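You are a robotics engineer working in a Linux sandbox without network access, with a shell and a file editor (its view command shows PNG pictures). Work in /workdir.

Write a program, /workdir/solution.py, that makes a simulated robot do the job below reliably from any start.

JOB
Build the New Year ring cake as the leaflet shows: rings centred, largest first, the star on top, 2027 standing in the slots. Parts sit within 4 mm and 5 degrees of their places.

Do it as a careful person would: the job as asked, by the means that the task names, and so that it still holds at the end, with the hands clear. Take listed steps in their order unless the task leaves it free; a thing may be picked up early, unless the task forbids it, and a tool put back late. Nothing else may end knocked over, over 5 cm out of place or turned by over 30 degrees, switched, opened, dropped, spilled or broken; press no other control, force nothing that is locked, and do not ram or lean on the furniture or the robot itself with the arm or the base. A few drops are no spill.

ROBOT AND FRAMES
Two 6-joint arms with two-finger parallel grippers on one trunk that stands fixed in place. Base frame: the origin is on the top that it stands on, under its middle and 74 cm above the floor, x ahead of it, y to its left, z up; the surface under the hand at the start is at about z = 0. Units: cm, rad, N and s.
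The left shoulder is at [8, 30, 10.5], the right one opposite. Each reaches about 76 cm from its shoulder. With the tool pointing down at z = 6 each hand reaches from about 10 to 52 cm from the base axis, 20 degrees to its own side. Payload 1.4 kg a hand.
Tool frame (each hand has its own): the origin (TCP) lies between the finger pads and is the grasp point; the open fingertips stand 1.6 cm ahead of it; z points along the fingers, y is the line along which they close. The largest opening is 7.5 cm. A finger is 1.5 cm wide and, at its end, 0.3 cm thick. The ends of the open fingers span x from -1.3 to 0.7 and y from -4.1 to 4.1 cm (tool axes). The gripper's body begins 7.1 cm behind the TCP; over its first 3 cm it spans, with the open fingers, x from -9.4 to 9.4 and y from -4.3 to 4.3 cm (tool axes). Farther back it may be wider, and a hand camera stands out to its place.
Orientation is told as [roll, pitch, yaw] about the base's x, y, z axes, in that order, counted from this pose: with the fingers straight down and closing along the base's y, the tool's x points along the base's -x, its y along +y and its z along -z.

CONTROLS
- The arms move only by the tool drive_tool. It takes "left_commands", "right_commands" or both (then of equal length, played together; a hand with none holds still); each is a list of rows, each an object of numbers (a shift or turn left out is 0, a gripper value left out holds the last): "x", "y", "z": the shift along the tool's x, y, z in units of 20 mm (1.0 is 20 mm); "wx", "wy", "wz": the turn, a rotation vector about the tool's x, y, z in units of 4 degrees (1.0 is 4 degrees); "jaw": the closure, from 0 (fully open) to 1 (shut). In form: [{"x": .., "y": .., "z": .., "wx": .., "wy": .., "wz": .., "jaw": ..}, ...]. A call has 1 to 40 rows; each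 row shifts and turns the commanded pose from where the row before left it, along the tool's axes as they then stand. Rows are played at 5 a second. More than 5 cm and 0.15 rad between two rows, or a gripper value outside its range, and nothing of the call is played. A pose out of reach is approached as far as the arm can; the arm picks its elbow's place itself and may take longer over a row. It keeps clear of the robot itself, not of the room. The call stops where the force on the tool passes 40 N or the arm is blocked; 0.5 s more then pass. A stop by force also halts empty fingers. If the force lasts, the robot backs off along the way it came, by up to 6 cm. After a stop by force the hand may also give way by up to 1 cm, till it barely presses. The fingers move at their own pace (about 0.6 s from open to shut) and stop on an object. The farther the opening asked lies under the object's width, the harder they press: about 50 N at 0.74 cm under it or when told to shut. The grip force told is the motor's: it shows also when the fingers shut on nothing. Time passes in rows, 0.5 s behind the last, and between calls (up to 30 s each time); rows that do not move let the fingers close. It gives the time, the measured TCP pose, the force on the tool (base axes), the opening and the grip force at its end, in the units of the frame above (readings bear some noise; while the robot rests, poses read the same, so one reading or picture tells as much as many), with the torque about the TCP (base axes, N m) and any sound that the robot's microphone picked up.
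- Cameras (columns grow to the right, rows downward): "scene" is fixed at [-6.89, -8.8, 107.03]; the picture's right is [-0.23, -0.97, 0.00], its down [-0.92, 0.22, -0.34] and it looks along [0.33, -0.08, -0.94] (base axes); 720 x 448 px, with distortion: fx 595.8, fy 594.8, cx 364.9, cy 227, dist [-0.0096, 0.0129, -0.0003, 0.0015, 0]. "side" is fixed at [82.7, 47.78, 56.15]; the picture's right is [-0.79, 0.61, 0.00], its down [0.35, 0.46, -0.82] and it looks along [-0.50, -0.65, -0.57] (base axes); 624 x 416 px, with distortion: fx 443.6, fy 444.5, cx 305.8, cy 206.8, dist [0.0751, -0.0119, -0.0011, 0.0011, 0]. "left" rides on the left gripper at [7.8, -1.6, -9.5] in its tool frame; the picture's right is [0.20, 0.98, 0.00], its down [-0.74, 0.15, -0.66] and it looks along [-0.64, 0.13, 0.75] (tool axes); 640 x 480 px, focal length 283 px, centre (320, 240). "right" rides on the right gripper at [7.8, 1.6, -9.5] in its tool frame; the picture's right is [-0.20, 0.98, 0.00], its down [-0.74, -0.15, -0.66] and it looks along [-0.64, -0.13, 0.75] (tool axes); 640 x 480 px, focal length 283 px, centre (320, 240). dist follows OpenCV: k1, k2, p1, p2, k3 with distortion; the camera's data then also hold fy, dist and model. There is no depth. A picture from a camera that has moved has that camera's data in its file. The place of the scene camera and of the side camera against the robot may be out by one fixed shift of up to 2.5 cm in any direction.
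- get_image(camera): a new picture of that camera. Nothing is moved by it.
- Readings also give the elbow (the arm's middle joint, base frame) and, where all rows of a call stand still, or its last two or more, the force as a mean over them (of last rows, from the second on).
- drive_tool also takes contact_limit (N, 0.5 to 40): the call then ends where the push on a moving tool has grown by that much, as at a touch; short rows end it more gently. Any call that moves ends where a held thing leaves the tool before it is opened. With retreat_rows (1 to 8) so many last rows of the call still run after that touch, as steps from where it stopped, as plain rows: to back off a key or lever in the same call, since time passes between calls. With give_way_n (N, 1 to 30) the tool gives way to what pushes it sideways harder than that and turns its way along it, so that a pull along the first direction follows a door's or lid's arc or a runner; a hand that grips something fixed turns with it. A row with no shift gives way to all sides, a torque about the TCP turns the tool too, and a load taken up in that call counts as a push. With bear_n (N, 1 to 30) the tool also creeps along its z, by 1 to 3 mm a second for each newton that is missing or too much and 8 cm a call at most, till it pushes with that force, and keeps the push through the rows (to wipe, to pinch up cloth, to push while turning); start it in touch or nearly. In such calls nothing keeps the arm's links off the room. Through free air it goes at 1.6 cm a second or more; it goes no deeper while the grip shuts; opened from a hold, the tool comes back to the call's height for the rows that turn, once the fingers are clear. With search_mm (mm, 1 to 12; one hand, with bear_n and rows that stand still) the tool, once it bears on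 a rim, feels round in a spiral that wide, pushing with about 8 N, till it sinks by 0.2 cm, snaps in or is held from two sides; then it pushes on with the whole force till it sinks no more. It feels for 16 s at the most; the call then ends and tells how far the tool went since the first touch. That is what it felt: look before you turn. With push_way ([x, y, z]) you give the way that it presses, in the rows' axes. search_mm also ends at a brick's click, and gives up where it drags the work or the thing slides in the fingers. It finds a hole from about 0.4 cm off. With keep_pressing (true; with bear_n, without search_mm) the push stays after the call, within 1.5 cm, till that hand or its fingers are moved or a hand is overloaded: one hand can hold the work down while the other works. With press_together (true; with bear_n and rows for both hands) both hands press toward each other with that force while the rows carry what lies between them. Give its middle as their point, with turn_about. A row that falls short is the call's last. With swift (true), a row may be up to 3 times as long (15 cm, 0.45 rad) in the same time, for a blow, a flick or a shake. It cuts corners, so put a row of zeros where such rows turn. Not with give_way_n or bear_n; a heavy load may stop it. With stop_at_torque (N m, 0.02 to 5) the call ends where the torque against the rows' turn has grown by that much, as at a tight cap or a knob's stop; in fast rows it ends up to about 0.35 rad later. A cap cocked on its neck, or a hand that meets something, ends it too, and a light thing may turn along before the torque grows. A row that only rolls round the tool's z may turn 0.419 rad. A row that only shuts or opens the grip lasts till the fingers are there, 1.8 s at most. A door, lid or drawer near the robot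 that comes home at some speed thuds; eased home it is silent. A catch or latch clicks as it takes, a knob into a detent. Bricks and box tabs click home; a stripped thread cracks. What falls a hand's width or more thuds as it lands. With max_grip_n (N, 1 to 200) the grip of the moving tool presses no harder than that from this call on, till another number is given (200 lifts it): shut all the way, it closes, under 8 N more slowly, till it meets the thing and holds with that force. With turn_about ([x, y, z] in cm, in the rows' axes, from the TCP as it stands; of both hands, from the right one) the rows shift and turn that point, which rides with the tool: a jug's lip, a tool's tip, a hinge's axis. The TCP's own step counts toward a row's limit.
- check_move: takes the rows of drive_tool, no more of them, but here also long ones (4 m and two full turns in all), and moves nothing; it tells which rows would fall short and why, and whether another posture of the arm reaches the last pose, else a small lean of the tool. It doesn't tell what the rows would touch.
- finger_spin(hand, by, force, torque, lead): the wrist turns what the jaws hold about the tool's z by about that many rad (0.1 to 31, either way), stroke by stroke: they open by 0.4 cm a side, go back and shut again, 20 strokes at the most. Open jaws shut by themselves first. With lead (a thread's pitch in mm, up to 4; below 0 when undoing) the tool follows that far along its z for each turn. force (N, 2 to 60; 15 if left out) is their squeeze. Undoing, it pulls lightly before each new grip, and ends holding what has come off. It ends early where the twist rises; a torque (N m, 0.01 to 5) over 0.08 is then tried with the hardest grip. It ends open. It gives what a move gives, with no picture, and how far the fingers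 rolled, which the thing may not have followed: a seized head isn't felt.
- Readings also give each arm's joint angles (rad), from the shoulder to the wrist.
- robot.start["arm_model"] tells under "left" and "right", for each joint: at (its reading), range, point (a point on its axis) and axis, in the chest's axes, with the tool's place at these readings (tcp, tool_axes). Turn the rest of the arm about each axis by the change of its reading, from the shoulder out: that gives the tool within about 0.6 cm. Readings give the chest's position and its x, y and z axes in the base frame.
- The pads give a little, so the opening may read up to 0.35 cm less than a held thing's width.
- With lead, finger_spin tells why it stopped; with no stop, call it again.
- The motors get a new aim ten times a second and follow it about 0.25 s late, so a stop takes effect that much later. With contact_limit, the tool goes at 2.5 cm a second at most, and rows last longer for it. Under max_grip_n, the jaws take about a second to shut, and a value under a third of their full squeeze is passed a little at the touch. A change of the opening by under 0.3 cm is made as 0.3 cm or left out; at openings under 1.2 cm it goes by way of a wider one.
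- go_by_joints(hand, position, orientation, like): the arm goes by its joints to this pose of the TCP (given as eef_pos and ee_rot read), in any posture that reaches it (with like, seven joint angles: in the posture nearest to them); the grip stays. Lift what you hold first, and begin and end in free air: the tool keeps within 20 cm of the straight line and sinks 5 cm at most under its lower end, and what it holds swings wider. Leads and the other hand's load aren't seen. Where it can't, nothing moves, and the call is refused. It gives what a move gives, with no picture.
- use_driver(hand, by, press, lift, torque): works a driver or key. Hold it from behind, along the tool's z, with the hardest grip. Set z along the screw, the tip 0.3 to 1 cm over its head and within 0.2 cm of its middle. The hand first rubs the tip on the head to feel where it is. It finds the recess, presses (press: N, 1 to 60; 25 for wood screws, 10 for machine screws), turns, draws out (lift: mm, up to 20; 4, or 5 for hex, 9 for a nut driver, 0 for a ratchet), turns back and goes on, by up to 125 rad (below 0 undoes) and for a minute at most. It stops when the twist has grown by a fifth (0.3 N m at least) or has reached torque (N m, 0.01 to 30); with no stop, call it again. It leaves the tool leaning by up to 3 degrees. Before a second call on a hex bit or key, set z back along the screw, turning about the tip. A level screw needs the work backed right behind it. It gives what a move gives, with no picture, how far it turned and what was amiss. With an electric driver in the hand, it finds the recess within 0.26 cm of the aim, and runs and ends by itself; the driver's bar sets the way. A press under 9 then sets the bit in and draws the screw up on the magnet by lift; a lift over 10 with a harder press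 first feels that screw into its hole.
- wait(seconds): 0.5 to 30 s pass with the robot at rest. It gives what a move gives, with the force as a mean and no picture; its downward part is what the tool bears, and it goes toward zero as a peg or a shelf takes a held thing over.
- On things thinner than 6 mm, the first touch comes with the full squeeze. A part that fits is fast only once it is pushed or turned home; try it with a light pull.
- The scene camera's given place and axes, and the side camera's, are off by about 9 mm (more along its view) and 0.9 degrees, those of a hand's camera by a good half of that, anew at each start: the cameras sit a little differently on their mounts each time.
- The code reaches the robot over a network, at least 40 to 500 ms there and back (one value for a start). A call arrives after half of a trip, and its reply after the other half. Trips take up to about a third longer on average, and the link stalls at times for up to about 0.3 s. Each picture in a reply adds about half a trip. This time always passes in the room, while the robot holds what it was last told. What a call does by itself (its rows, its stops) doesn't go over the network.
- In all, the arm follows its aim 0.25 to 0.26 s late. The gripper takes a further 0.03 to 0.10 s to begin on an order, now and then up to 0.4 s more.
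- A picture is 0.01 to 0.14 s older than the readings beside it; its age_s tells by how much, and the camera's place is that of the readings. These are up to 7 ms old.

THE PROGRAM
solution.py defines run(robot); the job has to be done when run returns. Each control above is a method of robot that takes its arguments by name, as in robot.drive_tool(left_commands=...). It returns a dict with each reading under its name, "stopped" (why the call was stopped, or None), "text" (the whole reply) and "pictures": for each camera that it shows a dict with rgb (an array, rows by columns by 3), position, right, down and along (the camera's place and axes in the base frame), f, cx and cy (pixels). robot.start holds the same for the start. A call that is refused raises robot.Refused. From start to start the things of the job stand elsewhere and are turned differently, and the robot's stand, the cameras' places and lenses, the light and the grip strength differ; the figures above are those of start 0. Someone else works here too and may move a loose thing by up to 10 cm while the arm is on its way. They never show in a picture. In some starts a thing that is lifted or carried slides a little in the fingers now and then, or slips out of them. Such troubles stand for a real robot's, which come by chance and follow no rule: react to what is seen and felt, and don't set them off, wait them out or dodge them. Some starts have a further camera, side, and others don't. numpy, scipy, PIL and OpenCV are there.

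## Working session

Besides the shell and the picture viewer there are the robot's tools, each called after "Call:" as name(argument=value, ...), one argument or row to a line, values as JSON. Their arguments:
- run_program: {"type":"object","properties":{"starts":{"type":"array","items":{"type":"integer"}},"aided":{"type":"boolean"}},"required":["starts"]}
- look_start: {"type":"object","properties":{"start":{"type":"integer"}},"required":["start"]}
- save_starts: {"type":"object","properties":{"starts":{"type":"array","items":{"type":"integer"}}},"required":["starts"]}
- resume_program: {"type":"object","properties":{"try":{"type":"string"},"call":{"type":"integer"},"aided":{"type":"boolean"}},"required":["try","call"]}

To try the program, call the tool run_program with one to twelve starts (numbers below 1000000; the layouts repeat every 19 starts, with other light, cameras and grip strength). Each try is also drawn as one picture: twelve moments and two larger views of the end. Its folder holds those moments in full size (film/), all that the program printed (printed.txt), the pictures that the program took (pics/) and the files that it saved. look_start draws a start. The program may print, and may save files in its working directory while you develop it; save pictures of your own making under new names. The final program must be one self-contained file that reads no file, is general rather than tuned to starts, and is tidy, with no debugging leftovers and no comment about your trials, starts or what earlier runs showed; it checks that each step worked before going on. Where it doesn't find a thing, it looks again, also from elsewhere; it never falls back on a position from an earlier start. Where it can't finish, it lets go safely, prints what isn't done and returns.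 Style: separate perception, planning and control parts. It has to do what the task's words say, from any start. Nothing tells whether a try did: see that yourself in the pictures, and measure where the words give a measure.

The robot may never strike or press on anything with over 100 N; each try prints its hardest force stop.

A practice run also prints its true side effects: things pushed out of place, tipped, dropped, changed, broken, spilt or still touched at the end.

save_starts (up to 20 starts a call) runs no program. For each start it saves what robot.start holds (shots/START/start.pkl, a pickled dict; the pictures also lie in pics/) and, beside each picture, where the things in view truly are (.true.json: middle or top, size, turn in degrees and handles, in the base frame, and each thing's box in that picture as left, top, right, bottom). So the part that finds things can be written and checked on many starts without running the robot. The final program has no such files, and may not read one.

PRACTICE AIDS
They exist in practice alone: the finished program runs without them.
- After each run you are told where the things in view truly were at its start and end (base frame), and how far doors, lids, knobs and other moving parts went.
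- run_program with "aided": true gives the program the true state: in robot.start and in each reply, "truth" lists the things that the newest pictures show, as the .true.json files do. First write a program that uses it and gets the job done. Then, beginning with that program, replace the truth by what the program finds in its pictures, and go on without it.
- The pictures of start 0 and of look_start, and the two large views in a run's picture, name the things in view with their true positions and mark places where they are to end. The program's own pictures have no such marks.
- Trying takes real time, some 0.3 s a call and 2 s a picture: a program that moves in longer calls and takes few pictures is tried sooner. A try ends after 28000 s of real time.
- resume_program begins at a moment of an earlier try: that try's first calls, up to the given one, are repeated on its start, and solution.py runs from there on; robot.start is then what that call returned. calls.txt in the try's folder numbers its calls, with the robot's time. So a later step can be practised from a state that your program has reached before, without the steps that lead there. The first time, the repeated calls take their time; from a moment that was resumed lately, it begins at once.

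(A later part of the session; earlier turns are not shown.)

```bash
cd /workdir; cat src/10_geometry.py src/30_parts.py src/40_view.py
```

```text
"""Builds the New Year ring cake: ten rings, largest first, the star, then 2027.

Lengths are in cm and angles in rad. A pose is a 4 x 4 matrix; most functions also take
stacks of poses. The file has five parts: geometry, models, perception, planning, control.
"""
import copy
import itertools
from dataclasses import dataclass
from functools import cache, cached_property

import cv2
import numpy as np
from scipy.optimize import least_squares
from scipy.spatial import ConvexHull
from scipy.spatial.transform import Rotation

# ======================================================================================
# Geometry
# ======================================================================================

UP = np.array([0.0, 0.0, 1.0])
FINGERS_DOWN = np.diag([-1.0, 1.0, -1.0, 1.0])


def shift(x=0.0, y=0.0, z=0.0):
    x, y, z = np.broadcast_arrays(x, y, z)
    pose = np.tile(np.eye(4), x.shape + (1, 1))
    pose[..., :3, 3] = np.stack([x, y, z], -1)
    return pose


def turn(axis, angle):
    """The pose turned about the x, y or z axis."""
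    i, j = {"x": (1, 2), "y": (2, 0), "z": (0, 1)}[axis]
    pose = np.tile(np.eye(4), np.shape(angle) + (1, 1))
    pose[..., i, i] = pose[..., j, j] = np.cos(angle)
    pose[..., j, i] = np.sin(angle)
    pose[..., i, j] = -np.sin(angle)
    return pose


def upright(x, y, z=0.0, yaw=0.0):
    return shift(x, y, z) @ turn("z", yaw)


def from_step(step):
    """The pose for six numbers: a shift and a rotation vector."""
    step = np.array(step, float)
    pose = shift(step[..., 0], step[..., 1], step[..., 2])
    turned = Rotation.from_rotvec(step[..., 3:].reshape(-1, 3)).as_matrix()
    pose[..., :3, :3] = turned.reshape(step.shape[:-1] + (3, 3))
    return pose


def to_step(pose):
    vector = Rotation.from_matrix(pose[..., :3, :3].reshape(-1, 3, 3)).as_rotvec()
    return np.concatenate([pose[..., :3, 3], vector.reshape(pose.shape[:-2] + (3,))], -1)


def inverse(pose):
    result = np.zeros_like(pose)
    result[..., :3, :3] = np.swapaxes(pose[..., :3, :3], -1, -2)
    result[..., :3, 3:] = -result[..., :3, :3] @ pose[..., :3, 3:]
    result[..., 3, 3] = 1.0
    return result


def apply(pose, points):
    """One point or a list of points, taken from the pose's frame to the outer one."""
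    points = np.asarray(points, float)
    if points.ndim == 1:
        return pose[..., :3, :3] @ points + pose[..., :3, 3]
    return points @ np.swapaxes(pose[..., :3, :3], -1, -2) + pose[..., None, :3, 3]


def origin(pose):
    return pose[..., :3, 3]


def yaw_of(pose):
    return np.arctan2(pose[..., 1, 0], pose[..., 0, 0])


def tilt_of(pose):
    return np.arccos(np.clip(pose[..., 2, 2], -1.0, 1.0))


def levelled(pose, z):
    return upright(pose[0, 3], pose[1, 3], z, yaw_of(pose))


def length(vectors):
    return np.linalg.norm(vectors, axis=-1)


def unit(vectors):
    return vectors / (length(vectors)[..., None] + 1e-12)


def wrap(angle):
    return (angle + np.pi) % (2 * np.pi) - np.pi


def extent(steps):
    """The size of each step in cm, with a turn counted as a shift that takes as long."""
    return np.maximum(length(steps[..., :3]), 32 * length(steps[..., 3:]))


def circle(count):
    angle = np.linspace(0, 2 * np.pi, count, endpoint=False)
    return np.stack([np.cos(angle), np.sin(angle), 0 * angle], -1)


def grid(*axes):
    """All combinations of the given values, one array for each axis."""
    return [values.ravel() for values in np.meshgrid(*axes, indexing="ij")]


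def span(half, step):
    count = int(np.ceil(half / step - 1e-9))
    return np.arange(-count, count + 1) * step


def spots_about(middle, radius, step):
    offsets = np.stack(grid(span(radius, step), span(radius, step), (0.0,)), -1)
    return middle + offsets[length(offsets) <= radius]


def between(start, goal, shares):
    """Poses on the straight way from start to goal."""
    return start @ from_step(np.outer(shares, to_step(inverse(start) @ goal)))


# ======================================================================================
# Models: the cake
# ======================================================================================

BOARD_HALF = (12.5, 11.0)
BOARD_TOP = 1.0
DISC_RADIUS = 8.7
DISC_AHEAD = 2.5
DISC_TOP = 1.2
SLOT_AHEAD = -10.25
SLOT_SIDEWAYS = (7.52, 2.51, -2.51, -7.52)
SLOT_FLOOR = 1.2
RAIL_TOP = 1.9
TRAY_TOP = 0.4
RACK_FLOOR = 0.8
RING_COUNT = 10
RING_WALL = 1.5
RING_HEIGHT = 1.4
LEVEL_LEVER = 3.8
PEG_LENGTH = 1.0
YEAR = "2027"


def headings(count, *poses):
    """The poses, each turned to so many directions."""
    turns = turn("z", np.linspace(-np.pi, np.pi, count, endpoint=False))
    return np.concatenate([turns @ pose for pose in poses])


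def on_a_ring(pose):
    return pose[2, 3] > DISC_TOP + RING_HEIGHT / 2 and tilt_of(pose) < 0.2


@dataclass
class Grip:
    """A way to hold a part. The fingers close level on the pinch, along its y.

    play lists the angles by which they may tip the part as they close.
    """

    pinch: np.ndarray
    width: float
    opening: float
    below: float
    pitches: np.ndarray
    cost: float = 0.0
    play: tuple = (0.0,)

    @cached_property
    def poses(self):
        """Tool poses in the part's frame whose fingers end so far below the pinch."""
        corners = np.array([FINGER[name] for name in ("knee", "nail", "tip", "heel", "back")])
        poses = []
        for leaning in turn("y", self.pitches) @ FINGERS_DOWN:
            x, _, z = apply(leaning, corners).T
            lowest = z.argmin()
            edges = [np.interp(z[lowest] + self.below, z[side], x[side])
                     for side in (np.s_[lowest::-1], np.s_[lowest:])]
            poses.append(shift(-np.mean(edges), 0, -z[lowest] - self.below) @ leaning)
        return np.concatenate([self.pinch @ turn("z", yaw) @ poses for yaw in (0.0, np.pi)])


class Part:
    """A part of the cake. Its frame lies under its middle, with z up and x away from its face.

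    stances lists the ways in which it may be found on a level surface, symmetries the turns
    that leave it as it is, and sides those of them from which it may be taken.
    """

    symmetries = np.eye(4)[None]
    lift = 2.5
    squeeze = 12.0
    squash = 1.0
    swing = 0.0
    aim = 0.3

    def __init__(self, name):
        self.name = name
        self.pose = None
        self.sides = self.symmetries
        self.lost = True
        self.failed_picks = []
        self.moves = 0
        self.nudges = 0
        self.searches = 0

    @property
    def lying(self):
        return tilt_of(self.pose) > 0.6

    def laid_down(self):
        """The part as it would lie on a level surface, with the same side up as now."""
        return self.bed @ turn("z", np.arctan2(self.pose[2, 1], -self.pose[2, 0]))

    def usable_grips(self):
        return [self.lying_grip()] if self.lying else self.grips

    def grip_from_above(self, point, across, width, below):
        """A grip at this point of the part as it lies, closing along the given line."""
        pinch = shift(*point)
        ahead = unit(np.cross(across, self.pose[2, :3]))
        pinch[:3, :3] = np.transpose([ahead, across, np.cross(ahead, across)])
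        return Grip(pinch, width, width + 1.5, below, span(0.8, 0.05))

    def body(self, pose):
        """Spheres (x, y, z, radius) that enclose the part."""
        return np.c_[apply(pose, self.spheres[:, :3]), self.spheres[:, 3]]

    def distance(self, pose, other):
        """How unlike two poses of the part are: in cm, with a turn counted by its reach."""
        steps = to_step(inverse(pose @ self.symmetries) @ other)
        return (length(apply(pose, self.centre) - apply(other, self.centre))
                + self.radius * length(steps[:, 3:]).min())

    def clashes(self, pose, other):
        """Whether the part, at this pose, would be in the same space as the other."""
        apart = length(self.body(pose)[:, None, :3] - other.body(other.pose)[:, :3])
        return (apart.min(1) < 1.0).mean() > 0.3

    def columns(self, pose):
        """Upright columns (x, y, radius, top) that enclose the part."""
        return [(x, y, radius, z + radius) for x, y, z, radius in self.body(pose)]

    def offset(self, board):
        """How far the part is from its place: sideways, upward and by its turn."""
        steps = to_step(inverse(self.goal(board) @ self.symmetries) @ self.pose)
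        aside = length(apply(self.pose, self.centre) - apply(self.goal(board), self.centre)
                       - steps[0, 2] * UP)
        return aside, abs(steps[0, 2]), length(steps[:, 3:]).min()


class Ring(Part):
    """A soft ring. It bears so little squeeze that a large one, held by its wall, would sag
    out of the fingers; so that is swung up about its far side and carried hanging.

    The wall is made of straight lengths, and bears the squeeze best where two of them meet.
    """

    symmetries = headings(24, np.eye(4))
    centre = RING_HEIGHT / 2 * UP
    squash = 0.88
    aim = 0.24
    lying = False

    def __init__(self, level):
        self.level = level
        self.radius = 8.0 - 0.6 * level
        super().__init__(f"the {2 * self.radius:.1f} cm ring")
        self.middle = self.radius - RING_WALL / 2
        self.waves = 26 - 2 * level
        by_wall = 2 * self.radius > FULL_OPENING - 1.0
        self.lever = self.middle if by_wall else 0.0
        self.squeeze = 5.0 if by_wall else 3.5
        self.sides = headings(16 if level < 6 else 12, np.eye(4)) if by_wall else self.symmetries
        self.swing = min(np.arccos(LEVEL_LEVER ** 2 / max(self.lever, LEVEL_LEVER) ** 2), 1.15)
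        crest = circle(int(6 * self.middle)) * self.middle + self.centre
        self.spheres = np.c_[crest, np.full(len(crest), 0.8)]
        self.stances = np.concatenate([np.eye(4)[None]] + [
            headings(count, shift(z=self.radius * np.sin(tilt)) @ turn("x", tilt))
            for count, tilt in ((8, 0.25), (12, 0.55), (16, 0.9))])
        width, opening = (RING_WALL, 3.0) if by_wall else (2 * self.radius, FULL_OPENING)
        self.grips, self.shallow_grips = (
            [Grip(shift(0, -self.lever, 0.6), width, opening, below, np.arange(-0.7, 0.25, 0.1))]
            for below in (0.45, 0.25))

    def goal(self, board):
        return board @ shift(DISC_AHEAD, 0, DISC_TOP + self.level * RING_HEIGHT)

    def usable_grips(self):
        return self.shallow_grips if on_a_ring(self.pose) else self.grips

    def far_side(self, squash):
        return (self.middle + self.lever) * squash - self.lever

    def swung(self, poses, shares, squash=squash):
        """The poses, swung by these shares of the way to where the ring hangs."""
        pivot = shift(0, self.far_side(squash) + 0.4, 0.15)
        left = np.maximum(self.swing + np.arcsin(poses[..., 2, 1]), 0)
        return poses @ pivot @ turn("x", -left * shares) @ inverse(pivot)

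    def columns(self, pose):
        x, y, z = origin(pose)
        return [(x, y, self.radius, z + RING_HEIGHT + self.radius * np.sin(tilt_of(pose)))]

    def offset(self, board):
        return *super().offset(board)[:2], tilt_of(self.pose)


class Star(Part):
    symmetries = headings(2, np.eye(4))
    bed = shift(z=1.4) @ turn("y", 1.75) @ shift(z=-3.0)
    stances = headings(20, np.eye(4), *bed @ turn("z", np.arange(4) * np.pi / 4))
    spheres = np.array([(0, 0, 0.9, 0.9), (0, 0, 1.7, 1.5), (0, 0, 4.6, 2.3)])
    centre = 3.4 * UP
    radius = 2.3
    seat_depth = PEG_LENGTH
    grips = [Grip(shift(z=5.3), 4.3, 6.4, 1.0, np.arange(-1.0, 0.65, 0.1)),
             Grip(upright(0, 0, 4.7, np.pi / 2), 0.7, 3.0, 1.1, np.arange(-0.8, 0.65, 0.1), 1.0)]

    def __init__(self):
        super().__init__("the star")

    def lying_grip(self):
        return self.grip_from_above(2.0 * UP, unit(np.cross(UP, self.pose[2, :3])), 3.4, 0.6)

    def goal(self, board):
        return board @ shift(DISC_AHEAD, 0, DISC_TOP + RING_COUNT * RING_HEIGHT - PEG_LENGTH)


class Figure(Part):
    spheres = np.array([(0, y, z, 0.6) for y in (-1.15, 0, 1.15) for z in (0.6, 3.0, 5.2)])
    bed = shift(z=0.4) @ turn("y", np.pi / 2) @ shift(z=-2.9)
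    stances = headings(24, np.eye(4), bed, bed @ turn("z", np.pi))
    centre = 2.9 * UP
    radius = 1.8
    lift = 1.7
    seat_depth = RAIL_TOP - SLOT_FLOOR
    # For each digit: the height of its widest place, the middle of that and the width.
    WIDEST = {"0": (3.8, 0.0, 3.3), "2": (4.35, 0.06, 3.15), "7": (5.4, 0.0, 3.38)}

    def __init__(self, digit, slot):
        super().__init__(f"a figure {digit}")
        self.digit = digit
        self.slot = slot
        height, middle, width = self.WIDEST[digit]
        pitches = np.arange(-0.8, 0.65, 0.1)
        self.grips = [Grip(upright(0, 0, 5.35, np.pi / 2), 0.8, 2.6, 0.95, pitches,
                           play=span(0.3, 0.06)),
                      Grip(shift(0, middle, height), width, width + 1.3, 0.9, pitches, 1.5)]

    def lying_grip(self):
        height, middle, width = self.WIDEST[self.digit]
        return self.grip_from_above((0, middle, height), np.array([0.0, 1.0, 0.0]), width, 0.5)

    def goal(self, board):
        return board @ shift(SLOT_AHEAD, SLOT_SIDEWAYS[self.slot], SLOT_FLOOR)
# ======================================================================================
# Perception: pictures and the fitting of outlines
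# ======================================================================================

DOUGH_HUE = np.array([0.34, 0.62])


def blurred(image, sigma=0.7):
    return cv2.GaussianBlur(image.astype(np.float32), (0, 0), sigma)


class View:
    """A picture, its camera's pose in the world, the pixels that the hand hides, and spheres
    (x, y, z, radius) that stand for other things that may be in the way."""

    def __init__(self, picture, pose):
        self.rgb = picture["rgb"].astype(np.float32)
        self.pose = pose
        self.focal = np.array([picture["f"], picture.get("fy", picture["f"])])
        self.centre = np.array([picture["cx"], picture["cy"]]) - 0.5
        self.distortion = picture.get("dist", [0.0, 0.0])
        self.hidden = np.ones(self.rgb.shape[:2], np.uint8)
        self.hidden[4:-4, 4:-4] = 0
        self.blockers = np.zeros((0, 4))

    @property
    def eye(self):
        return origin(self.pose)

    def moved(self, correction=np.eye(4)):
        """A copy with a corrected pose, in which more can be hidden."""
        view = copy.copy(self)
        view.pose, view.hidden = correction @ self.pose, self.hidden.copy()
        return view

    def among(self, parts):
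        """A copy in which these parts hide what lies behind them."""
        view = copy.copy(self)
        view.blockers = np.vstack([self.blockers] + [part.body(part.pose) for part in parts])
        return view

    def unblocked(self, points):
        rays, centres = points - self.eye, self.blockers[:, :3] - self.eye
        depths = unit(rays) @ centres.T
        pierced = length(centres) ** 2 - depths ** 2 < self.blockers[:, 3] ** 2
        return ~(pierced & (depths < length(rays)[:, None] - 0.5)).any(1)

    @cached_property
    def colour(self):
        return blurred(self.rgb, 0.5)

    @cached_property
    def warmth(self):
        """Red against blue, free of shading: high on cake and gold, low on slate and trays."""
        red, blue = self.rgb[..., 0], self.rgb[..., 2]
        return blurred((red - blue) / (red + blue + 20))

    @cached_property
    def slate(self):
        """1 on what is dark and cold."""
        return np.clip(1.5 - self.warmth / 0.06, 0, 1) * np.clip(3.5 - self.brightness / 0.2, 0, 1)

    @cached_property
    def glow(self):
        """Red less blue in linear light, in which a blurred edge keeps its place."""
        linear = (self.rgb / 255) ** 2.2
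        return blurred(linear[..., 0] - linear[..., 2])

    @cached_property
    def hue(self):
        """Red against green and green against blue, as logarithms."""
        levels = np.log(blurred(self.rgb) + 6)
        return levels[..., :2] - levels[..., 1:]

    @cached_property
    def levels(self):
        return np.log(blurred(self.rgb, 0.6) + 25)

    @cached_property
    def dough(self):
        """About 1 on the rings, half that on gold and wood, and 0 on grey and in deep shade."""
        tint = np.clip((self.hue / DOUGH_HUE).min(2), 0, 1.2)
        lit = np.percentile(self.brightness[tint >= np.percentile(tint, 90)], 70)
        return tint * np.clip(2 * self.brightness / lit - 0.5, 0, 1)

    @cached_property
    def blue(self):
        return np.log(blurred(self.rgb[..., 2], 0.6) + 20)

    @cached_property
    def cocoa(self):
        """High on what is dark and reddish."""
        return self.hue @ np.float32([0.8, -0.3]) - 0.4 * np.log(blurred(self.rgb[..., 1]) + 20)

    @cached_property
    def golden(self):
        return self.hue[..., 1] - 0.5 * self.hue[..., 0]

    @cached_property
    def icing(self):
        """High on and near thin white lines."""
        lines = cv2.morphologyEx(self.blue, cv2.MORPH_TOPHAT, np.ones((7, 7), np.uint8))
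        return blurred(np.clip(lines / 0.3, 0, 1), 2.0)

    @cached_property
    def brightness(self):
        return blurred(self.rgb.max(2) / 255, 0.6)

    @cached_property
    def edge_maps(self):
        """For eight directions, how clearly an edge across them is near: finely and roughly."""
        slopes = np.stack([cv2.Sobel(self.levels, -1, *order) / 4 for order in ((1, 0), (0, 1))], -1)
        size = length(slopes.reshape(*slopes.shape[:2], 6)) + 1e-6
        alignments = length(np.swapaxes(slopes @ np.float32(circle(16)[:8, :2].T), 2, 3))
        edges = (alignments / size[..., None]) ** 8 * np.clip(size / 0.15 - 0.4, 0, 1)[..., None]
        maps = np.array([blurred(cv2.dilate(edges, np.ones((width, width))), 0.5 * width + 0.5)
                         for width in (1, 3)])
        return maps - 0.7 * maps.mean(-1, keepdims=True)

    def edge_match(self, pixels, normals, roughly):
        directions = np.round(np.arctan2(normals[:, 1], normals[:, 0]) * 8 / np.pi).astype(int) % 8
        return self.edge_maps[int(roughly)][(*self.indices(pixels), directions)]

    def pixels(self, points):
        local = apply(inverse(self.pose), points)
        flat = local[..., :2] / np.maximum(local[..., 2:], 0.5)
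        if self.distortion[0]:
            square = np.minimum((flat ** 2).sum(-1, keepdims=True), 1.5)
            flat = flat * (1 + self.distortion[0] * square + self.distortion[1] * square ** 2)
        return flat * self.focal + self.centre

    def indices(self, pixels):
        rows, columns = self.hidden.shape
        return (np.clip(pixels[..., 1] + 0.5, 0, rows - 1).astype(int),
                np.clip(pixels[..., 0] + 0.5, 0, columns - 1).astype(int))

    def nearest(self, image, pixels):
        return image[self.indices(pixels)]

    def sample(self, image, pixels):
        return cv2.remap(image, pixels.astype(np.float32), None, cv2.INTER_LINEAR,
                         borderMode=cv2.BORDER_REPLICATE)

    def shows(self, pixels):
        return self.nearest(self.hidden, pixels) == 0

    def hide(self, points, border=3):
        """Marks the pixels that a convex body with these corners covers."""
        hull = cv2.convexHull(np.clip(self.pixels(points), -3000, 3000).round().astype(np.int32))
        cv2.fillPoly(self.hidden, [hull], 1)
        cv2.polylines(self.hidden, [hull], True, 1, 2 * border + 1)

    def hide_hand(self, tool, opening):
        for sign, names in itertools.product((-1, 1), (
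                ("tip", "nail", "knee", "heel", "back"),
                ("knee", "shoulder", "back", "root", "far root", "far shoulder"))):
            corners = np.array([FINGER[name] for name in names])
            self.hide(apply(tool, (corners + (0, opening / 2, 0)) * (1, sign, 1)))
        self.hide(apply(tool, np.stack(grid((-8.8, 0.0), (-6.5, 6.5), (-12.0, -5.4)), -1)))


@dataclass
class Outline:
    """Points on a thing's edges, the edges' directions, the way inward and each edge's kind."""

    points: np.ndarray
    along: np.ndarray
    inward: np.ndarray
    kind: np.ndarray = 0

    def __post_init__(self):
        self.kind = np.broadcast_to(self.kind, len(self.points))

    @staticmethod
    def line(start, end, inward, count, trim=0.1, kind=0):
        start, end = np.array(start, float), np.array(end, float)
        shares = trim + (1 - 2 * trim) * (np.arange(count) + 0.5) / count
        return Outline(start + np.outer(shares, end - start),
                       np.tile(unit(end - start), (count, 1)), np.tile(inward, (count, 1)), kind)

    @staticmethod
    def join(pieces):
        return Outline(*map(np.concatenate, zip(*(vars(piece).values() for piece in pieces))))

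    def __getitem__(self, chosen):
        return Outline(*(values[chosen] for values in vars(self).values()))

    def thinned(self, count):
        return self[np.linspace(0, len(self.points) - 1, min(count, len(self.points))).astype(int)]

    def seen_in(self, view, pose):
        """The pixels of the points, and unit normals there that point inward."""
        pixels = view.pixels(apply(pose, self.points))
        along = unit(view.pixels(apply(pose, self.points + 0.01 * self.along)) - pixels)
        inward = view.pixels(apply(pose, self.points + 0.01 * self.inward)) - pixels
        normals = along[:, ::-1] * (1, -1)
        return pixels, normals * np.where((normals * inward).sum(1) < 0, -1, 1)[:, None]


def outline_in(view, model, pose):
    """What the view shows of a model's outline."""
    outline = model.outline(apply(np.linalg.inv(pose), view.eye))
    points = apply(pose, outline.points)
    return outline[view.shows(view.pixels(points)) & view.unblocked(points)]


@dataclass
class Fit:
    """A measured pose, and how many of the outline's visible points bear it out."""

    pose: np.ndarray
    values: np.ndarray
    covariance: np.ndarray = None
    count: int = 0
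    share: float = 0.0
    support: float = 0.0

    @property
    def sound(self):
        return self.share > 0.55 and self.count > 25


def scan(view, image, pixels, normals, reach, margin):
    """The image along each normal, in half pixels, out to reach and a margin more."""
    offsets = np.arange(-reach - margin, reach + margin + 0.01, 0.5)
    return view.sample(image, pixels[:, None] + normals[:, None] * offsets[:, None])


def find_peaks(values):
    """For each scan, the offset (px) of its peak from its middle, and the peak's height."""
    best = values.argmax(1)
    inner = np.clip(best, 1, values.shape[1] - 2)
    before, peak, after = (values[np.arange(len(best)), inner + k] for k in (-1, 0, 1))
    fraction = np.clip(0.5 * (before - after) / np.minimum(before - 2 * peak + after, -1e-9), -1, 1)
    return (inner + fraction - (values.shape[1] - 1) / 2) / 2, np.where(best == inner, peak, 0.0)


def find_steps(view, image, pixels, normals, reach):
    profile = scan(view, image, pixels, normals, reach, 1)
    return find_peaks(profile[:, 4:] - profile[:, :-4])


def centred(view, pixels, normals, offsets):
    """The offsets, moved to where the colour is half way between the edge's two sides."""
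    colours = scan(view, view.colour, pixels + normals * offsets[:, None], normals, 2, 0)
    colours = colours - colours[:, :1]
    shares = (colours * colours[:, -1:]).sum(-1) / ((colours[:, -1:] ** 2).sum(-1) + 1e-6)
    return offsets + 2 - np.trapezoid(np.clip(shares, 0, 1), dx=0.5)


def around(pose):
    return lambda values: pose @ from_step(values)


def fit_outline(view, model, place, spread, reaches, values=None):
    """Moves a model till its outline lies on the picture's edges.

    place gives the model's pose for some values, which are expected within spread of zero.
    reaches are the distances (px) within which edges are sought, round by round.
    """
    spread = np.asarray(spread, float)
    values = np.zeros(len(spread)) if values is None else values
    stiffness = np.diag(spread ** -2)
    for reach in reaches:
        pose = place(values)
        outline = outline_in(view, model, pose)
        if len(outline.points) < 8:
            return Fit(pose, values)
        pixels, normals = outline.seen_in(view, pose)
        offsets, found = model.edges(view, pose, outline, pixels, normals, reach)
        targets = pixels + normals * offsets[:, None]
        scale = max(model.roughness, reach / 5)
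        for _ in range(4):
            poses = place(values + 1e-4 * np.eye(len(values) + 1, len(values), -1))
            errors = ((targets - view.pixels(apply(poses, outline.points))) * normals).sum(-1)
            error, slope = errors[0], (errors[0] - errors[1:]) / 1e-4
            weighted = slope * found / (1 + (error / scale) ** 2) / (2 * scale) ** 2
            information = weighted @ slope.T + stiffness
            values = values + np.linalg.solve(information, weighted @ error - stiffness @ values)
    agreeing = found & (np.abs(error) < 2 * model.roughness)
    closeness = found / (1 + (error / model.roughness / 1.5) ** 2)
    return Fit(place(values), values, np.linalg.inv(information), agreeing.sum(), agreeing.mean(),
               closeness.sum() * closeness.mean())


def search(view, model, place, spread, leads=1):
    """The values within spread for which the model scores best, by ever narrower draws
    about each of the best first ones."""
    def draw(best, share, count):
        outline = model.outline(apply(np.linalg.inv(place(best[0])), view.eye))
        outline = outline[view.unblocked(apply(place(best[0]), outline.points))].thinned(130)
        drawn = best[np.arange(count) % len(best)]
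        drawn = np.vstack([best, drawn + random.normal(size=drawn.shape) * spread * share])
        return drawn[np.argsort(-model.score(view, outline, place(drawn)))]

    random = np.random.default_rng(0)
    first = draw(np.zeros((1, len(spread))), 1.0, 2000)
    return [draw(draw(first[lead:4 * leads:leads], 0.35, 600)[:8], 0.12, 400)[0]
            for lead in range(leads)]


def best_of(fits):
    return max(fits, key=lambda fit: fit.support)


def mean_shown(view, pixels, values):
    """The mean over the points in view; at least half of all points count."""
    shown = view.shows(pixels)
    return (values * shown).sum(-1) / np.maximum(shown.sum(-1), 0.5 * shown.shape[-1] + 1e-9)


def contrast(view, image, outline, poses, depth, limits=(-np.inf, np.inf)):
    """For each pose, the mean rise of the image across the outline."""
    inner, outer = (view.pixels(apply(poses, outline.points + sign * depth * outline.inward))
                    for sign in (1, -1))
    rise = np.clip(view.nearest(image, inner) - view.nearest(image, outer), *limits)
    return mean_shown(view, inner, rise * view.shows(outer))
```

```bash
cd /workdir; cat src/44_ring.py src/46_solid.py src/48_parts_seen.py
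```

```text
# ======================================================================================
# Perception: rings
# ======================================================================================

SILHOUETTE, ICING = 0, 1


def likeness(hues, hue):
    """1 for the given hue, falling to 0 for others."""
    return np.exp(-0.5 * (((hues - hue) / (0.11, 0.2)) ** 2).sum(-1))


class RingModel:
    """The inner and outer silhouette of a ring, and the wave of icing round its outside."""

    roughness = 0.6
    SECTION = np.array([(-0.15, 0.0), (-0.01, 0.2), (0.0, 0.8), (-0.45, 1.4),
                        (-1.18, 1.4), (-1.52, 0.82), (-1.5, 0.22), (-1.32, 0.0)])
    WAVE = np.array([(0.01, 0.28), (0.06, 0.47), (0.01, 0.83), (-0.2, 1.21), (-0.33, 1.35)])

    def __init__(self, ring):
        self.radius = ring.radius
        self.middle = ring.middle
        self.waves = ring.waves
        self.radial = circle(int(30 + 9 * ring.radius))
        self.crest = self.radial * ring.middle + RING_HEIGHT * UP

    def silhouette(self, eye):
        section = self.SECTION + (self.radius, 0)
        radius, height = section.T
        bearing = np.arctan2(radius - (self.radial @ eye)[:, None], eye[2] - height)
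        pieces = []
        for sign in (1, -1):
            touched = section[(sign * bearing).argmax(1)]
            points = self.radial * touched[:, :1] + UP * touched[:, 1:]
            along = unit(np.roll(points, -1, 0) - np.roll(points, 1, 0))
            slope = sign * (sign * bearing).max(1)[:, None]
            inward = -sign * (self.radial * np.cos(slope) + UP * np.sin(slope))
            pieces.append(Outline(points, along, inward, SILHOUETTE))
        return Outline.join(pieces)

    def icing(self, eye):
        radial = circle(8 * self.waves)
        offset, height = np.tile(self.WAVE[[2, 3, 4, 3, 2, 1, 0, 1]].T, self.waves)
        corners = radial * (self.radius + offset)[:, None] + np.outer(height, UP)
        points = (corners + np.roll(corners, -1, 0)) / 2
        along = unit(np.roll(corners, -1, 0) - corners)
        outward = unit(points - radial * self.middle - 0.6 * UP)
        wave = Outline(points, along, np.cross(along, outward), ICING)
        return wave[(outward * unit(eye - points)).sum(1) > 0.25]

    def outline(self, eye):
        outline = Outline.join([self.silhouette(eye), self.icing(eye)])
        rays = outline.points + np.multiply.outer(np.arange(0.8, 2 * self.radius, 0.4),
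                                                  unit(eye - outline.points))
        from_core = np.hypot(length(rays[..., :2]) - self.middle, rays[..., 2] - RING_HEIGHT / 2)
        return outline[from_core.min(0) > 0.64]

    def edges(self, view, pose, outline, pixels, normals, reach):
        crest = view.pixels(apply(pose, self.crest))
        hues = view.nearest(view.hue, crest)[view.shows(crest)]
        hues = np.vstack([hues[likeness(hues, DOUGH_HUE) > 0.2], DOUGH_HUE])
        dough = np.sqrt(likeness(scan(view, view.hue, pixels, normals, reach, 1),
                                 np.median(hues, 0)))
        levels = scan(view, view.levels, pixels, normals, reach, 1)
        offsets, rise = find_peaks(0.5 * (dough[:, 4:] - dough[:, :-4])
                                   + length(levels[:, 4:] - levels[:, :-4]))
        blue = scan(view, view.blue, pixels, normals, reach, 3)
        lines, height = find_peaks(blue[:, 6:-6] - np.maximum(blue[:, :-12], blue[:, 12:]))
        icing = outline.kind == ICING
        return np.where(icing, lines, offsets), np.where(icing, height > 0.12, rise > 0.15)

    def score(self, view, outline, poses, depth=0.25):
        icing = view.pixels(apply(poses, outline.points[outline.kind == ICING]))
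        rim = outline[outline.kind == SILHOUETTE]
        return (0.7 * contrast(view, view.dough, rim, poses, depth + 0.05)
                + contrast(view, view.levels[..., 0], rim, poses, depth, (0.0, 0.8))
                + 0.4 * mean_shown(view, icing, view.nearest(view.icing, icing)))

    def seek(self, view, place, spread):
        """Fits the ring where it is expected and where a search finds it, and takes the
        best fit. The last value turns its icing."""
        def fit(values):
            scores = self.score(view, outline_in(view, self, place(values)), place(values + turns))
            return fit_outline(view, self, place, np.r_[spread[:-1], 10.0], (8, 5, 3, 2),
                               values + turns[scores.argmax()])

        turns = np.outer(np.arange(16) * np.pi / 8 / self.waves, np.eye(len(spread))[-1])
        found = search(view, self, place, np.r_[spread[:-1], np.pi / self.waves], 3)
        return best_of(map(fit, [0 * spread, *found]))


# ======================================================================================
# Perception: the star and the figures
# ======================================================================================

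NOTHING, CREAM, CHOCOLATE, GOLD, CREASE = range(5)


def slab(corners, thickness):
    """The corners of an upright plate, from (right, up) pairs as seen from its front."""
    return np.array([(x, -right, up) for right, up in corners
                     for x in (-thickness / 2, thickness / 2)])


def stroke(one_side, other_side, thickness=0.8):
    pairs = list(zip(one_side, other_side))
    return [slab([*a, *b], thickness) for a, b in zip(pairs, pairs[1:])]


def bar(left, right, bottom, top, thickness=0.8):
    return slab(itertools.product((left, right), (bottom, top)), thickness)


def turned(*profile):
    """The corners of a round body, from (radius, height) pairs."""
    return np.vstack([circle(20) * radius + height * UP for radius, height in profile])


def star_pieces():
    rim = circle(10)[:, [1, 0]] * np.tile([[2.26], [1.02]], (5, 1)) + (0, 4.56)
    points = [slab([(0, 4.56), rim[k - 1], rim[k], rim[k + 1]], 0.68) for k in range(0, 10, 2)]
    stand = [turned((0.93, 0.0), (0.93, 1.0)), turned((1.7, 1.0), (1.7, 1.9), (0.4, 2.5)),
             turned((0.45, 2.4), (0.45, 3.6))]
    return [(piece, GOLD) for piece in points] + [(piece, CHOCOLATE) for piece in stand]


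def figure_pieces(digit):
    if digit == "0":
        right, up = np.sin(np.arange(11) * np.pi / 5), np.cos(np.arange(11) * np.pi / 5)
        strokes = stroke(zip(1.72 * right, 3.16 + 2.62 * up), zip(0.85 * right, 3.16 + 1.68 * up))
        strokes.append(bar(-0.73, 0.73, 0.78, 1.25))
    elif digit == "2":
        strokes = stroke([(-1.7, 4.27), (-1.02, 5.41), (0.04, 5.75), (1.08, 5.33), (1.58, 4.36),
                          (1.28, 3.35), (-0.82, 1.12)],
                         [(-1.01, 3.88), (-0.48, 4.74), (0, 4.91), (0.46, 4.74), (0.75, 4.32),
                          (0.61, 3.83), (-1.72, 1.52)])
        strokes += [bar(-1.72, 1.64, 1.1, 1.88), bar(-0.73, 0.73, 0.78, 1.25)]
    else:
        strokes = stroke([(1.72, 5.65), (-0.13, 0.92)], [(0.87, 5.72), (-0.98, 0.92)])
        strokes += [bar(-1.71, 1.7, 5.04, 5.82), bar(-0.6, 0.35, 0.78, 1.2)]
    return [(piece, CREAM) for piece in strokes] + [(bar(-1.71, 1.71, 0, 0.8, 0.82), CHOCOLATE)]


class SolidModel:
    """The edges and creases of a body that is made of convex pieces."""

    roughness = 0.5

    def __init__(self, pieces, lowest=0.0, step=0.25):
        self.pieces = [corners for corners, _ in pieces]
        planes, samples = [], []
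        for corners, material in pieces:
            hull = ConvexHull(corners)
            planes.append(np.unique(hull.equations.round(5), axis=0))
            normals = hull.equations[:, :3]
            for (face, corner), other in np.ndenumerate(hull.neighbors):
                if face < other and normals[face] @ normals[other] < 0.9999:
                    start, end = hull.points[np.delete(hull.simplices[face], corner)]
                    count = int(np.ceil(length(end - start) / step))
                    inward = -unit(normals[face] + normals[other])
                    samples.append((Outline.line(start, end, inward, count, 0.0, material),
                                    np.tile(normals[[face, other]], (count, 1, 1))))
        edges = Outline.join([edge for edge, _ in samples])
        high = edges.points[:, 2] >= lowest
        self.all_edges = edges[high]
        self.normals = np.vstack([normals for _, normals in samples])[high]
        sizes = [len(piece) for piece in planes]
        self.planes, self.firsts = np.vstack(planes), np.cumsum([0] + sizes[:-1])
        self.materials = np.repeat([material for _, material in pieces], sizes)

    def first_hit(self, eye, points):
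        """On the rays through the points: the first face's normal and material, and how far
        before the point it lies."""
        slope = unit(points - eye) @ self.planes[:, :3].T + 1e-12
        crossing = -(self.planes @ np.r_[eye, 1]) / slope
        enters = np.maximum.reduceat(np.where(slope < 0, crossing, 0), self.firsts, 1)
        leaves = np.minimum.reduceat(np.where(slope > 0, crossing, np.inf), self.firsts, 1)
        depth = np.where(enters < leaves, enters, 1e6).min(1)
        face = np.abs(crossing - depth[:, None]).argmin(1)
        looks = np.c_[self.planes[face, :3], self.materials[face]] * (depth < 1e6)[:, None]
        return looks, length(points - eye) - depth

    def outline(self, eye):
        facing = (self.normals * (eye - self.all_edges.points)[:, None]).sum(-1) > 0
        sharp = (self.normals[:, 0] * self.normals[:, 1]).sum(1) < 0.6
        rim = self.all_edges[facing.any(1) & (sharp | ~facing.all(1))]
        rim = rim[self.first_hit(eye, rim.points)[1] < 0.05]
        across = unit(np.cross(rim.along, eye - rim.points))
        rim.inward = across * np.where((across * rim.inward).sum(1) < 0, -1, 1)[:, None]
        deeper, inner, outer, farther = (self.first_hit(eye, rim.points + depth * rim.inward)[0]
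                                         for depth in (0.14, 0.03, -0.03, -0.14))
        crease = inner[:, 3] == outer[:, 3]
        clear = ((inner[:, 3] == rim.kind) & (length(inner - outer) > 0.9)
                 & (length(outer - farther) < 0.9) & (~crease | (length(inner - deeper) < 0.9)))
        rim.kind = np.where(crease, CREASE, rim.kind)
        return rim[clear]

    def edges(self, view, pose, outline, pixels, normals, reach):
        """The nearest clear changes of colour that run along the outline; but none if what
        should be cream is as red as wood."""
        levels = scan(view, view.levels, pixels, normals, reach, 1)
        change = length(levels[:, 4:] - levels[:, :-4])
        nearness = 1 - 0.3 * np.linspace(-1, 1, change.shape[1]) ** 2
        offsets, clarity = find_peaks(change / (change + 0.2) * nearness)
        offsets = centred(view, pixels, normals, offsets)
        found = pixels + normals * offsets[:, None]
        across, along = (length(np.diff(scan(view, view.levels, found, way, 0, 1)[:, ::4], axis=1))
                         for way in (normals, normals[:, ::-1] * (1, -1)))
        redness = view.nearest(view.hue, found + 2 * normals)[outline.kind == CREAM, 0]
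        wooden = reach <= 2 and (redness > 0.15).sum() > len(redness) / 2
        return offsets, (clarity > 0.27) & (across > 1.7 * along)[:, 0] & (not wooden)

    def score(self, view, outline, poses, depth=0.18):
        _, normals = outline.seen_in(view, poses[0])
        pixels = view.pixels(apply(poses, outline.points))
        score = 0.5 * mean_shown(view, pixels, view.edge_match(pixels, normals, depth > 0.25))
        for kind, image in ((CREAM, view.blue), (CHOCOLATE, view.cocoa), (GOLD, view.golden)):
            if (chosen := outline.kind == kind).any():
                score += chosen.mean() * contrast(view, image, outline[chosen], poses, depth,
                                                  (-0.5, 0.5))
        return score

    def seek(self, view, place, spread):
        return best_of(fit_outline(view, self, place, spread, (4, 3, 2, 2), values)
                       for values in search(view, self, place, spread, 3))


# ======================================================================================
# Perception: parts at rest and in the hand
# ======================================================================================


@cache
def model_of(part, in_holder=False):
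    if isinstance(part, Ring):
        return RingModel(part)
    if isinstance(part, Star):
        return SolidModel(star_pieces(), PEG_LENGTH * in_holder)
    return SolidModel(figure_pieces(part.digit), 0.75 * in_holder)


def hide_part(view, part, pose, border=2):
    if isinstance(part, Ring):
        pieces = [turned((part.radius, 0.0), (part.radius, RING_HEIGHT))]
    else:
        pieces = model_of(part).pieces
    for corners in pieces:
        view.hide(apply(pose, corners), border)


def measure_resting(view, part, guess, doubt, tilt=0.02):
    """The fit of a part that stands within doubt (cm) and tilt of the guess."""
    model = model_of(part, tilt_of(guess) < 0.5)
    if not isinstance(part, Ring):
        foot = shift(*origin(guess))
        spread = np.array([doubt, doubt, 0.06 + 4 * tilt, tilt, tilt, 0.03 + doubt / 10])
        return model.seek(view, lambda values: foot @ from_step(values) @ inverse(foot) @ guess,
                          spread)
    spread = np.array([doubt, doubt, 0.15 + 5 * tilt, tilt, tilt, 1.0])
    fit = model.seek(view, lambda values: guess @ from_step(values * (1, 1, 1, 1, 1, 0))
                     @ turn("z", values[..., 5]), spread)
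    fit.pose = fit.pose @ turn("z", -fit.values[5])
    return fit


def measure_heading(view, rings, usual):
    """Which way the rings on one tray face. Each one's icing tells that up to a wave."""
    yaws = usual + span(np.pi / 2, 0.005)
    votes = 0.3 * np.cos(4 * (yaws - usual))
    for ring in rings:
        fit = measure_resting(view, ring, ring.pose, 1.0)
        votes += fit.sound * np.cos(ring.waves * (yaws - yaw_of(ring.pose) - fit.values[5]))
    return yaws[votes.argmax()]


def measure_stacked(view, ring, guess, doubt):
    """The fit of a ring that lies level in the stack, within doubt (cm) of the guess."""
    start = guess @ shift(z=-0.1)
    fit = model_of(ring).seek(view, lambda values: start @ upright(*np.moveaxis(values, -1, 0)),
                              np.array([doubt, doubt, 0.04, 1.0]))
    fit.pose = guess @ shift(*fit.values[:2])
    return fit


def measure_in_views(views, part, doubt):
    """The mean pose of a part on the board, from the views that show it well; or None."""
    if isinstance(part, Ring) and tilt_of(part.pose) < 0.06:
        fits = [measure_stacked(view, part, part.pose, doubt) for view in views]
    else:
        fits = [measure_resting(view, part, part.pose, doubt) for view in views]
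        leaning = [measure_resting(view, part, part.pose, doubt, 0.15) for view in views]
        merits = [evidence(views, part, fit.pose).sum() if fit.sound else -np.inf
                  for fit in fits + leaning]
        if max(merits[len(fits):]) > 1.2 * max(0, *merits[:len(fits)]) + 10:
            return straightened((fits + leaning)[np.argmax(merits)].pose)
    fits = [fit for fit in fits if fit.sound]
    if not fits:
        return None
    best = best_of(fits).pose
    agreeing = [origin(fit.pose) for fit in fits if length(origin(fit.pose) - origin(best)) < 0.5]
    return straightened(shift(*np.mean(agreeing, 0) - origin(best)) @ best)


def board_error(view, board, stack, hiding):
    """What takes the board to where the view has it, or None. hiding lists parts and poses."""
    view = view.moved()
    for part, pose in hiding:
        hide_part(view, part, pose)
    fit = measure_board(view, board, len(stack), 0.15, 0.005)
    return fit.pose @ inverse(board) if fit.share > 0.7 and fit.count > 25 else None


def fixed_view(picture, correction=np.eye(4)):
    pose = shift(*picture["position"])
    pose[:3, :3] = Rotation.from_matrix(
        np.transpose([picture[axis] for axis in ("right", "down", "along")])).as_matrix()
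    return View(picture, correction @ pose)


def likely_poses(view, part, spots):
    """The few unlike poses, of the part's stances at these spots, that score best."""
    model, poses, scores = model_of(part), [], []
    spots = spots[view.shows(view.pixels(spots + part.centre))]
    for stance in part.stances if len(spots) else ():
        outline = model.outline(apply(inverse(stance), view.eye - spots.mean(0)))
        tried = shift(*spots.T) @ stance
        poses.append(tried[np.argsort(-model.score(view, outline.thinned(24), tried, 0.35))[:40]])
        scores.append(model.score(view, outline.thinned(150), poses[-1], 0.3))
    leads = []
    for pose in np.concatenate(poses)[np.argsort(-np.concatenate(scores))] if poses else ():
        if all(part.distance(pose, lead) > 1.2 for lead in leads):
            leads.append(pose)
        if len(leads) == 4:
            break
    return leads


def spot_ring(view, ring, spots):
    """For each spot, on what share of its round a level ring of this size stands out there."""
    def standing_out(places, count):
        inner, crest, outer = (
            view.nearest(view.dough, view.pixels(places[:, None] + ring.centre + circle(count) * radius))
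            for radius in (ring.radius - 2.1, ring.middle - 0.1, ring.radius + 0.6))
        return np.clip((crest - np.maximum(inner, outer)) / 0.4, 0, 1).mean(1)

    scores = standing_out(spots, 10)
    best = np.argsort(-scores)[:300]
    return np.bincount(best, standing_out(spots[best], 60), len(spots))


def spot_solids(view, spots):
    """For each spot, how much it stands out from all about it as pale or as chocolate."""
    def standing_out(image, height):
        places = spots + height * UP
        pixels = view.pixels(places)
        about = view.nearest(image, view.pixels(places[:, None] + 2.7 * circle(16)))
        middle = view.nearest(blurred(image, 1.2), pixels)
        return (middle - about.mean(1) - 1.5 * about.std(1)) * view.shows(pixels)

    return np.maximum(standing_out(view.blue, 4.0), standing_out(view.cocoa, 1.0))


def mistaken(view, part, pose, others):
    """Whether one of the other rings looks, from the view, like this part at this pose."""
    def looks(ring, at):
        ray = apply(at, ring.centre) - view.eye
        return np.r_[unit(ray), 2 * ring.radius / length(ray)] * length(origin(pose) - view.eye)

    return isinstance(part, Ring) and any(length(looks(part, pose) - looks(other, other.pose)) < 0.8
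                                          for other in others if isinstance(other, Ring))


def evidence(views, part, pose):
    """In each view, by how many points the outline is borne out more than it is not."""
    model, spread = model_of(part, tilt_of(pose) < 0.5), [0.2] * 3 + [0.015] * 3
    fits = [fit_outline(view, model, around(pose), spread, (5, 3, 2)) for view in views]
    return np.array([fit.count * (1 - 0.5 / max(fit.share, 0.1)) for fit in fits])


def recognise(views, parts, spots, others):
    """The parts and poses near the spots that two views at least bear out, the surest first."""
    found = []
    for part, view in itertools.product(parts, views[-2:]):
        fits = [measure_resting(view, part, lead, 0.4, 0.1)
                for lead in likely_poses(view, part, spots)]
        if isinstance(part, Figure):
            fits += [measure_resting(view, part, fit.pose @ turn("z", np.pi), 0.2, 0.05)
                     for fit in fits if fit.sound]
        for fit in fits:
            if fit.sound and not mistaken(view, part, fit.pose, others):
                support = evidence(views, part, fit.pose)
                if support.sum() - support.max() > 20:
                    found.append((support.sum(), part, fit.pose))
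    return [entry[1:] for entry in sorted(found, key=lambda entry: -entry[0])]


def straightened(pose):
    """The pose without a tilt that is too slight to be told from the errors of measuring."""
    return levelled(pose, pose[2, 3]) if tilt_of(pose) < 0.06 else pose


class Held:
    """Follows a part in the fingers from picture to picture.

    Its values are a step from the planned pinch, a soft part's squash, the direction of
    that, and the turn of a ring's icing. Drift and slip tell by how much they may change.
    One picture hardly shows how far off a slim part is, so for that the first and the third
    of these count across and along the camera's ray.
    """

    RING_DRIFT = np.array([0.05, 0.05, 0.1, 0.04, 0.015, 0.03, 0.02, 0.05, 0.02])
    RING_SLIP = np.array([0.45, 0.08, 0.3, 0.06, 0.1, 0.05, 0.05, 0.1, 1.0])
    SOLID_DRIFT = np.array([0.08, 0.04, 0.025, 0.015, 0.02, 0.02, 1e-4, 1e-4, 1e-4])
    SOLID_SLIP = np.array([0.45, 0.05, 0.06, 0.06, 0.08, 0.05, 1e-4, 1e-4, 1e-4])

    def __init__(self, part, grip, planned, reached):
        self.part = part
        self.pinch = grip.pinch
        self.planned = inverse(planned) @ grip.pinch
        step = to_step(inverse(self.planned) @ inverse(reached) @ grip.pinch)
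        self.values = np.r_[step * (1, 0, 1, 0, 1, 0), part.squash, 0.0, 0.0]
        self.axes = np.eye(len(self.values))
        self.seen = False
        self.soft = isinstance(part, Ring)
        self.drift = self.RING_DRIFT if self.soft else self.SOLID_DRIFT
        self.slip = self.RING_SLIP if self.soft else self.SOLID_SLIP

    @property
    def squash(self):
        return self.values[6]

    @property
    def grasp(self):
        """The tool's pose on the part as that will lie when it is let go."""
        return self.pinch @ inverse(self.planned @ from_step(self.values[:6]))

    @property
    def flat_grasp(self):
        """The same, for a part that a level surface has turned back out of its sag."""
        return self.pinch @ inverse(self.planned @ upright(*self.values[[0, 1, 2, 5]]))

    def shape(self, values):
        squash = np.tile(np.eye(4), values.shape[:-1] + (1, 1))
        squash[..., 1, 1] = values[..., 6]
        squash = turn("z", values[..., 7]) @ squash @ turn("z", -values[..., 7])
        return (self.planned @ from_step(values[..., :6]) @ squash @ inverse(self.pinch)
                @ turn("z", values[..., 8]))

    def slid(self, view, model, place):
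        """Fits that start from slides along the pads: the best one for each height or pitch."""
        outline = outline_in(view, model, place(0 * self.values))
        second, reach = (2, 0.5) if self.soft else (4, 0.16)
        for value in span(reach, reach / 2) if len(outline.points) > 8 else ():
            slides = np.zeros((25, len(self.values)))
            slides[:, 0], slides[:, second] = np.linspace(-1.2, 1.2, 25), value
            lead = slides[model.score(view, outline, place(slides)).argmax()]
            fit = fit_outline(view, model, lambda change: place(lead + change), 2 * self.drift,
                              (4, 3, 2, 2))
            fit.values = fit.values + lead
            yield fit

    def update(self, view, tool, may_jump=True):
        """Measures the part anew; returns the share of its outline that the view bears out."""
        def place(change):
            return tool @ self.shape(self.values + change @ self.axes)

        if not self.soft:
            ray = view.eye - apply(tool @ self.shape(self.values), self.part.centre)
            x, _, z = ray @ (tool @ self.planned)[:3, :3]
            self.axes[:3, :3] = turn("y", -np.arctan2(x, z))[:3, :3]
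        model = model_of(self.part)
        fit = fit_outline(view, model, place, self.drift, (5, 3, 2))
        if may_jump:
            jumped = best_of([model.seek(view, place, self.slip), *self.slid(view, model, place)])
            gain = 1.03 if self.soft else 1.1
            fit = jumped if jumped.support > gain * fit.support + 3 or not self.seen else fit
        if fit.share > 0.5:
            self.values, self.seen = self.values + fit.values @ self.axes, True
        return fit.share

    def sink(self, tool, depth):
        """Takes the part to be so much lower than was thought, along the camera's ray."""
        rise = ((tool @ self.planned)[:3, :3] @ self.axes[2, :3])[2]
        self.values = self.values - self.axes[2] * depth / max(rise, 0.5)
```

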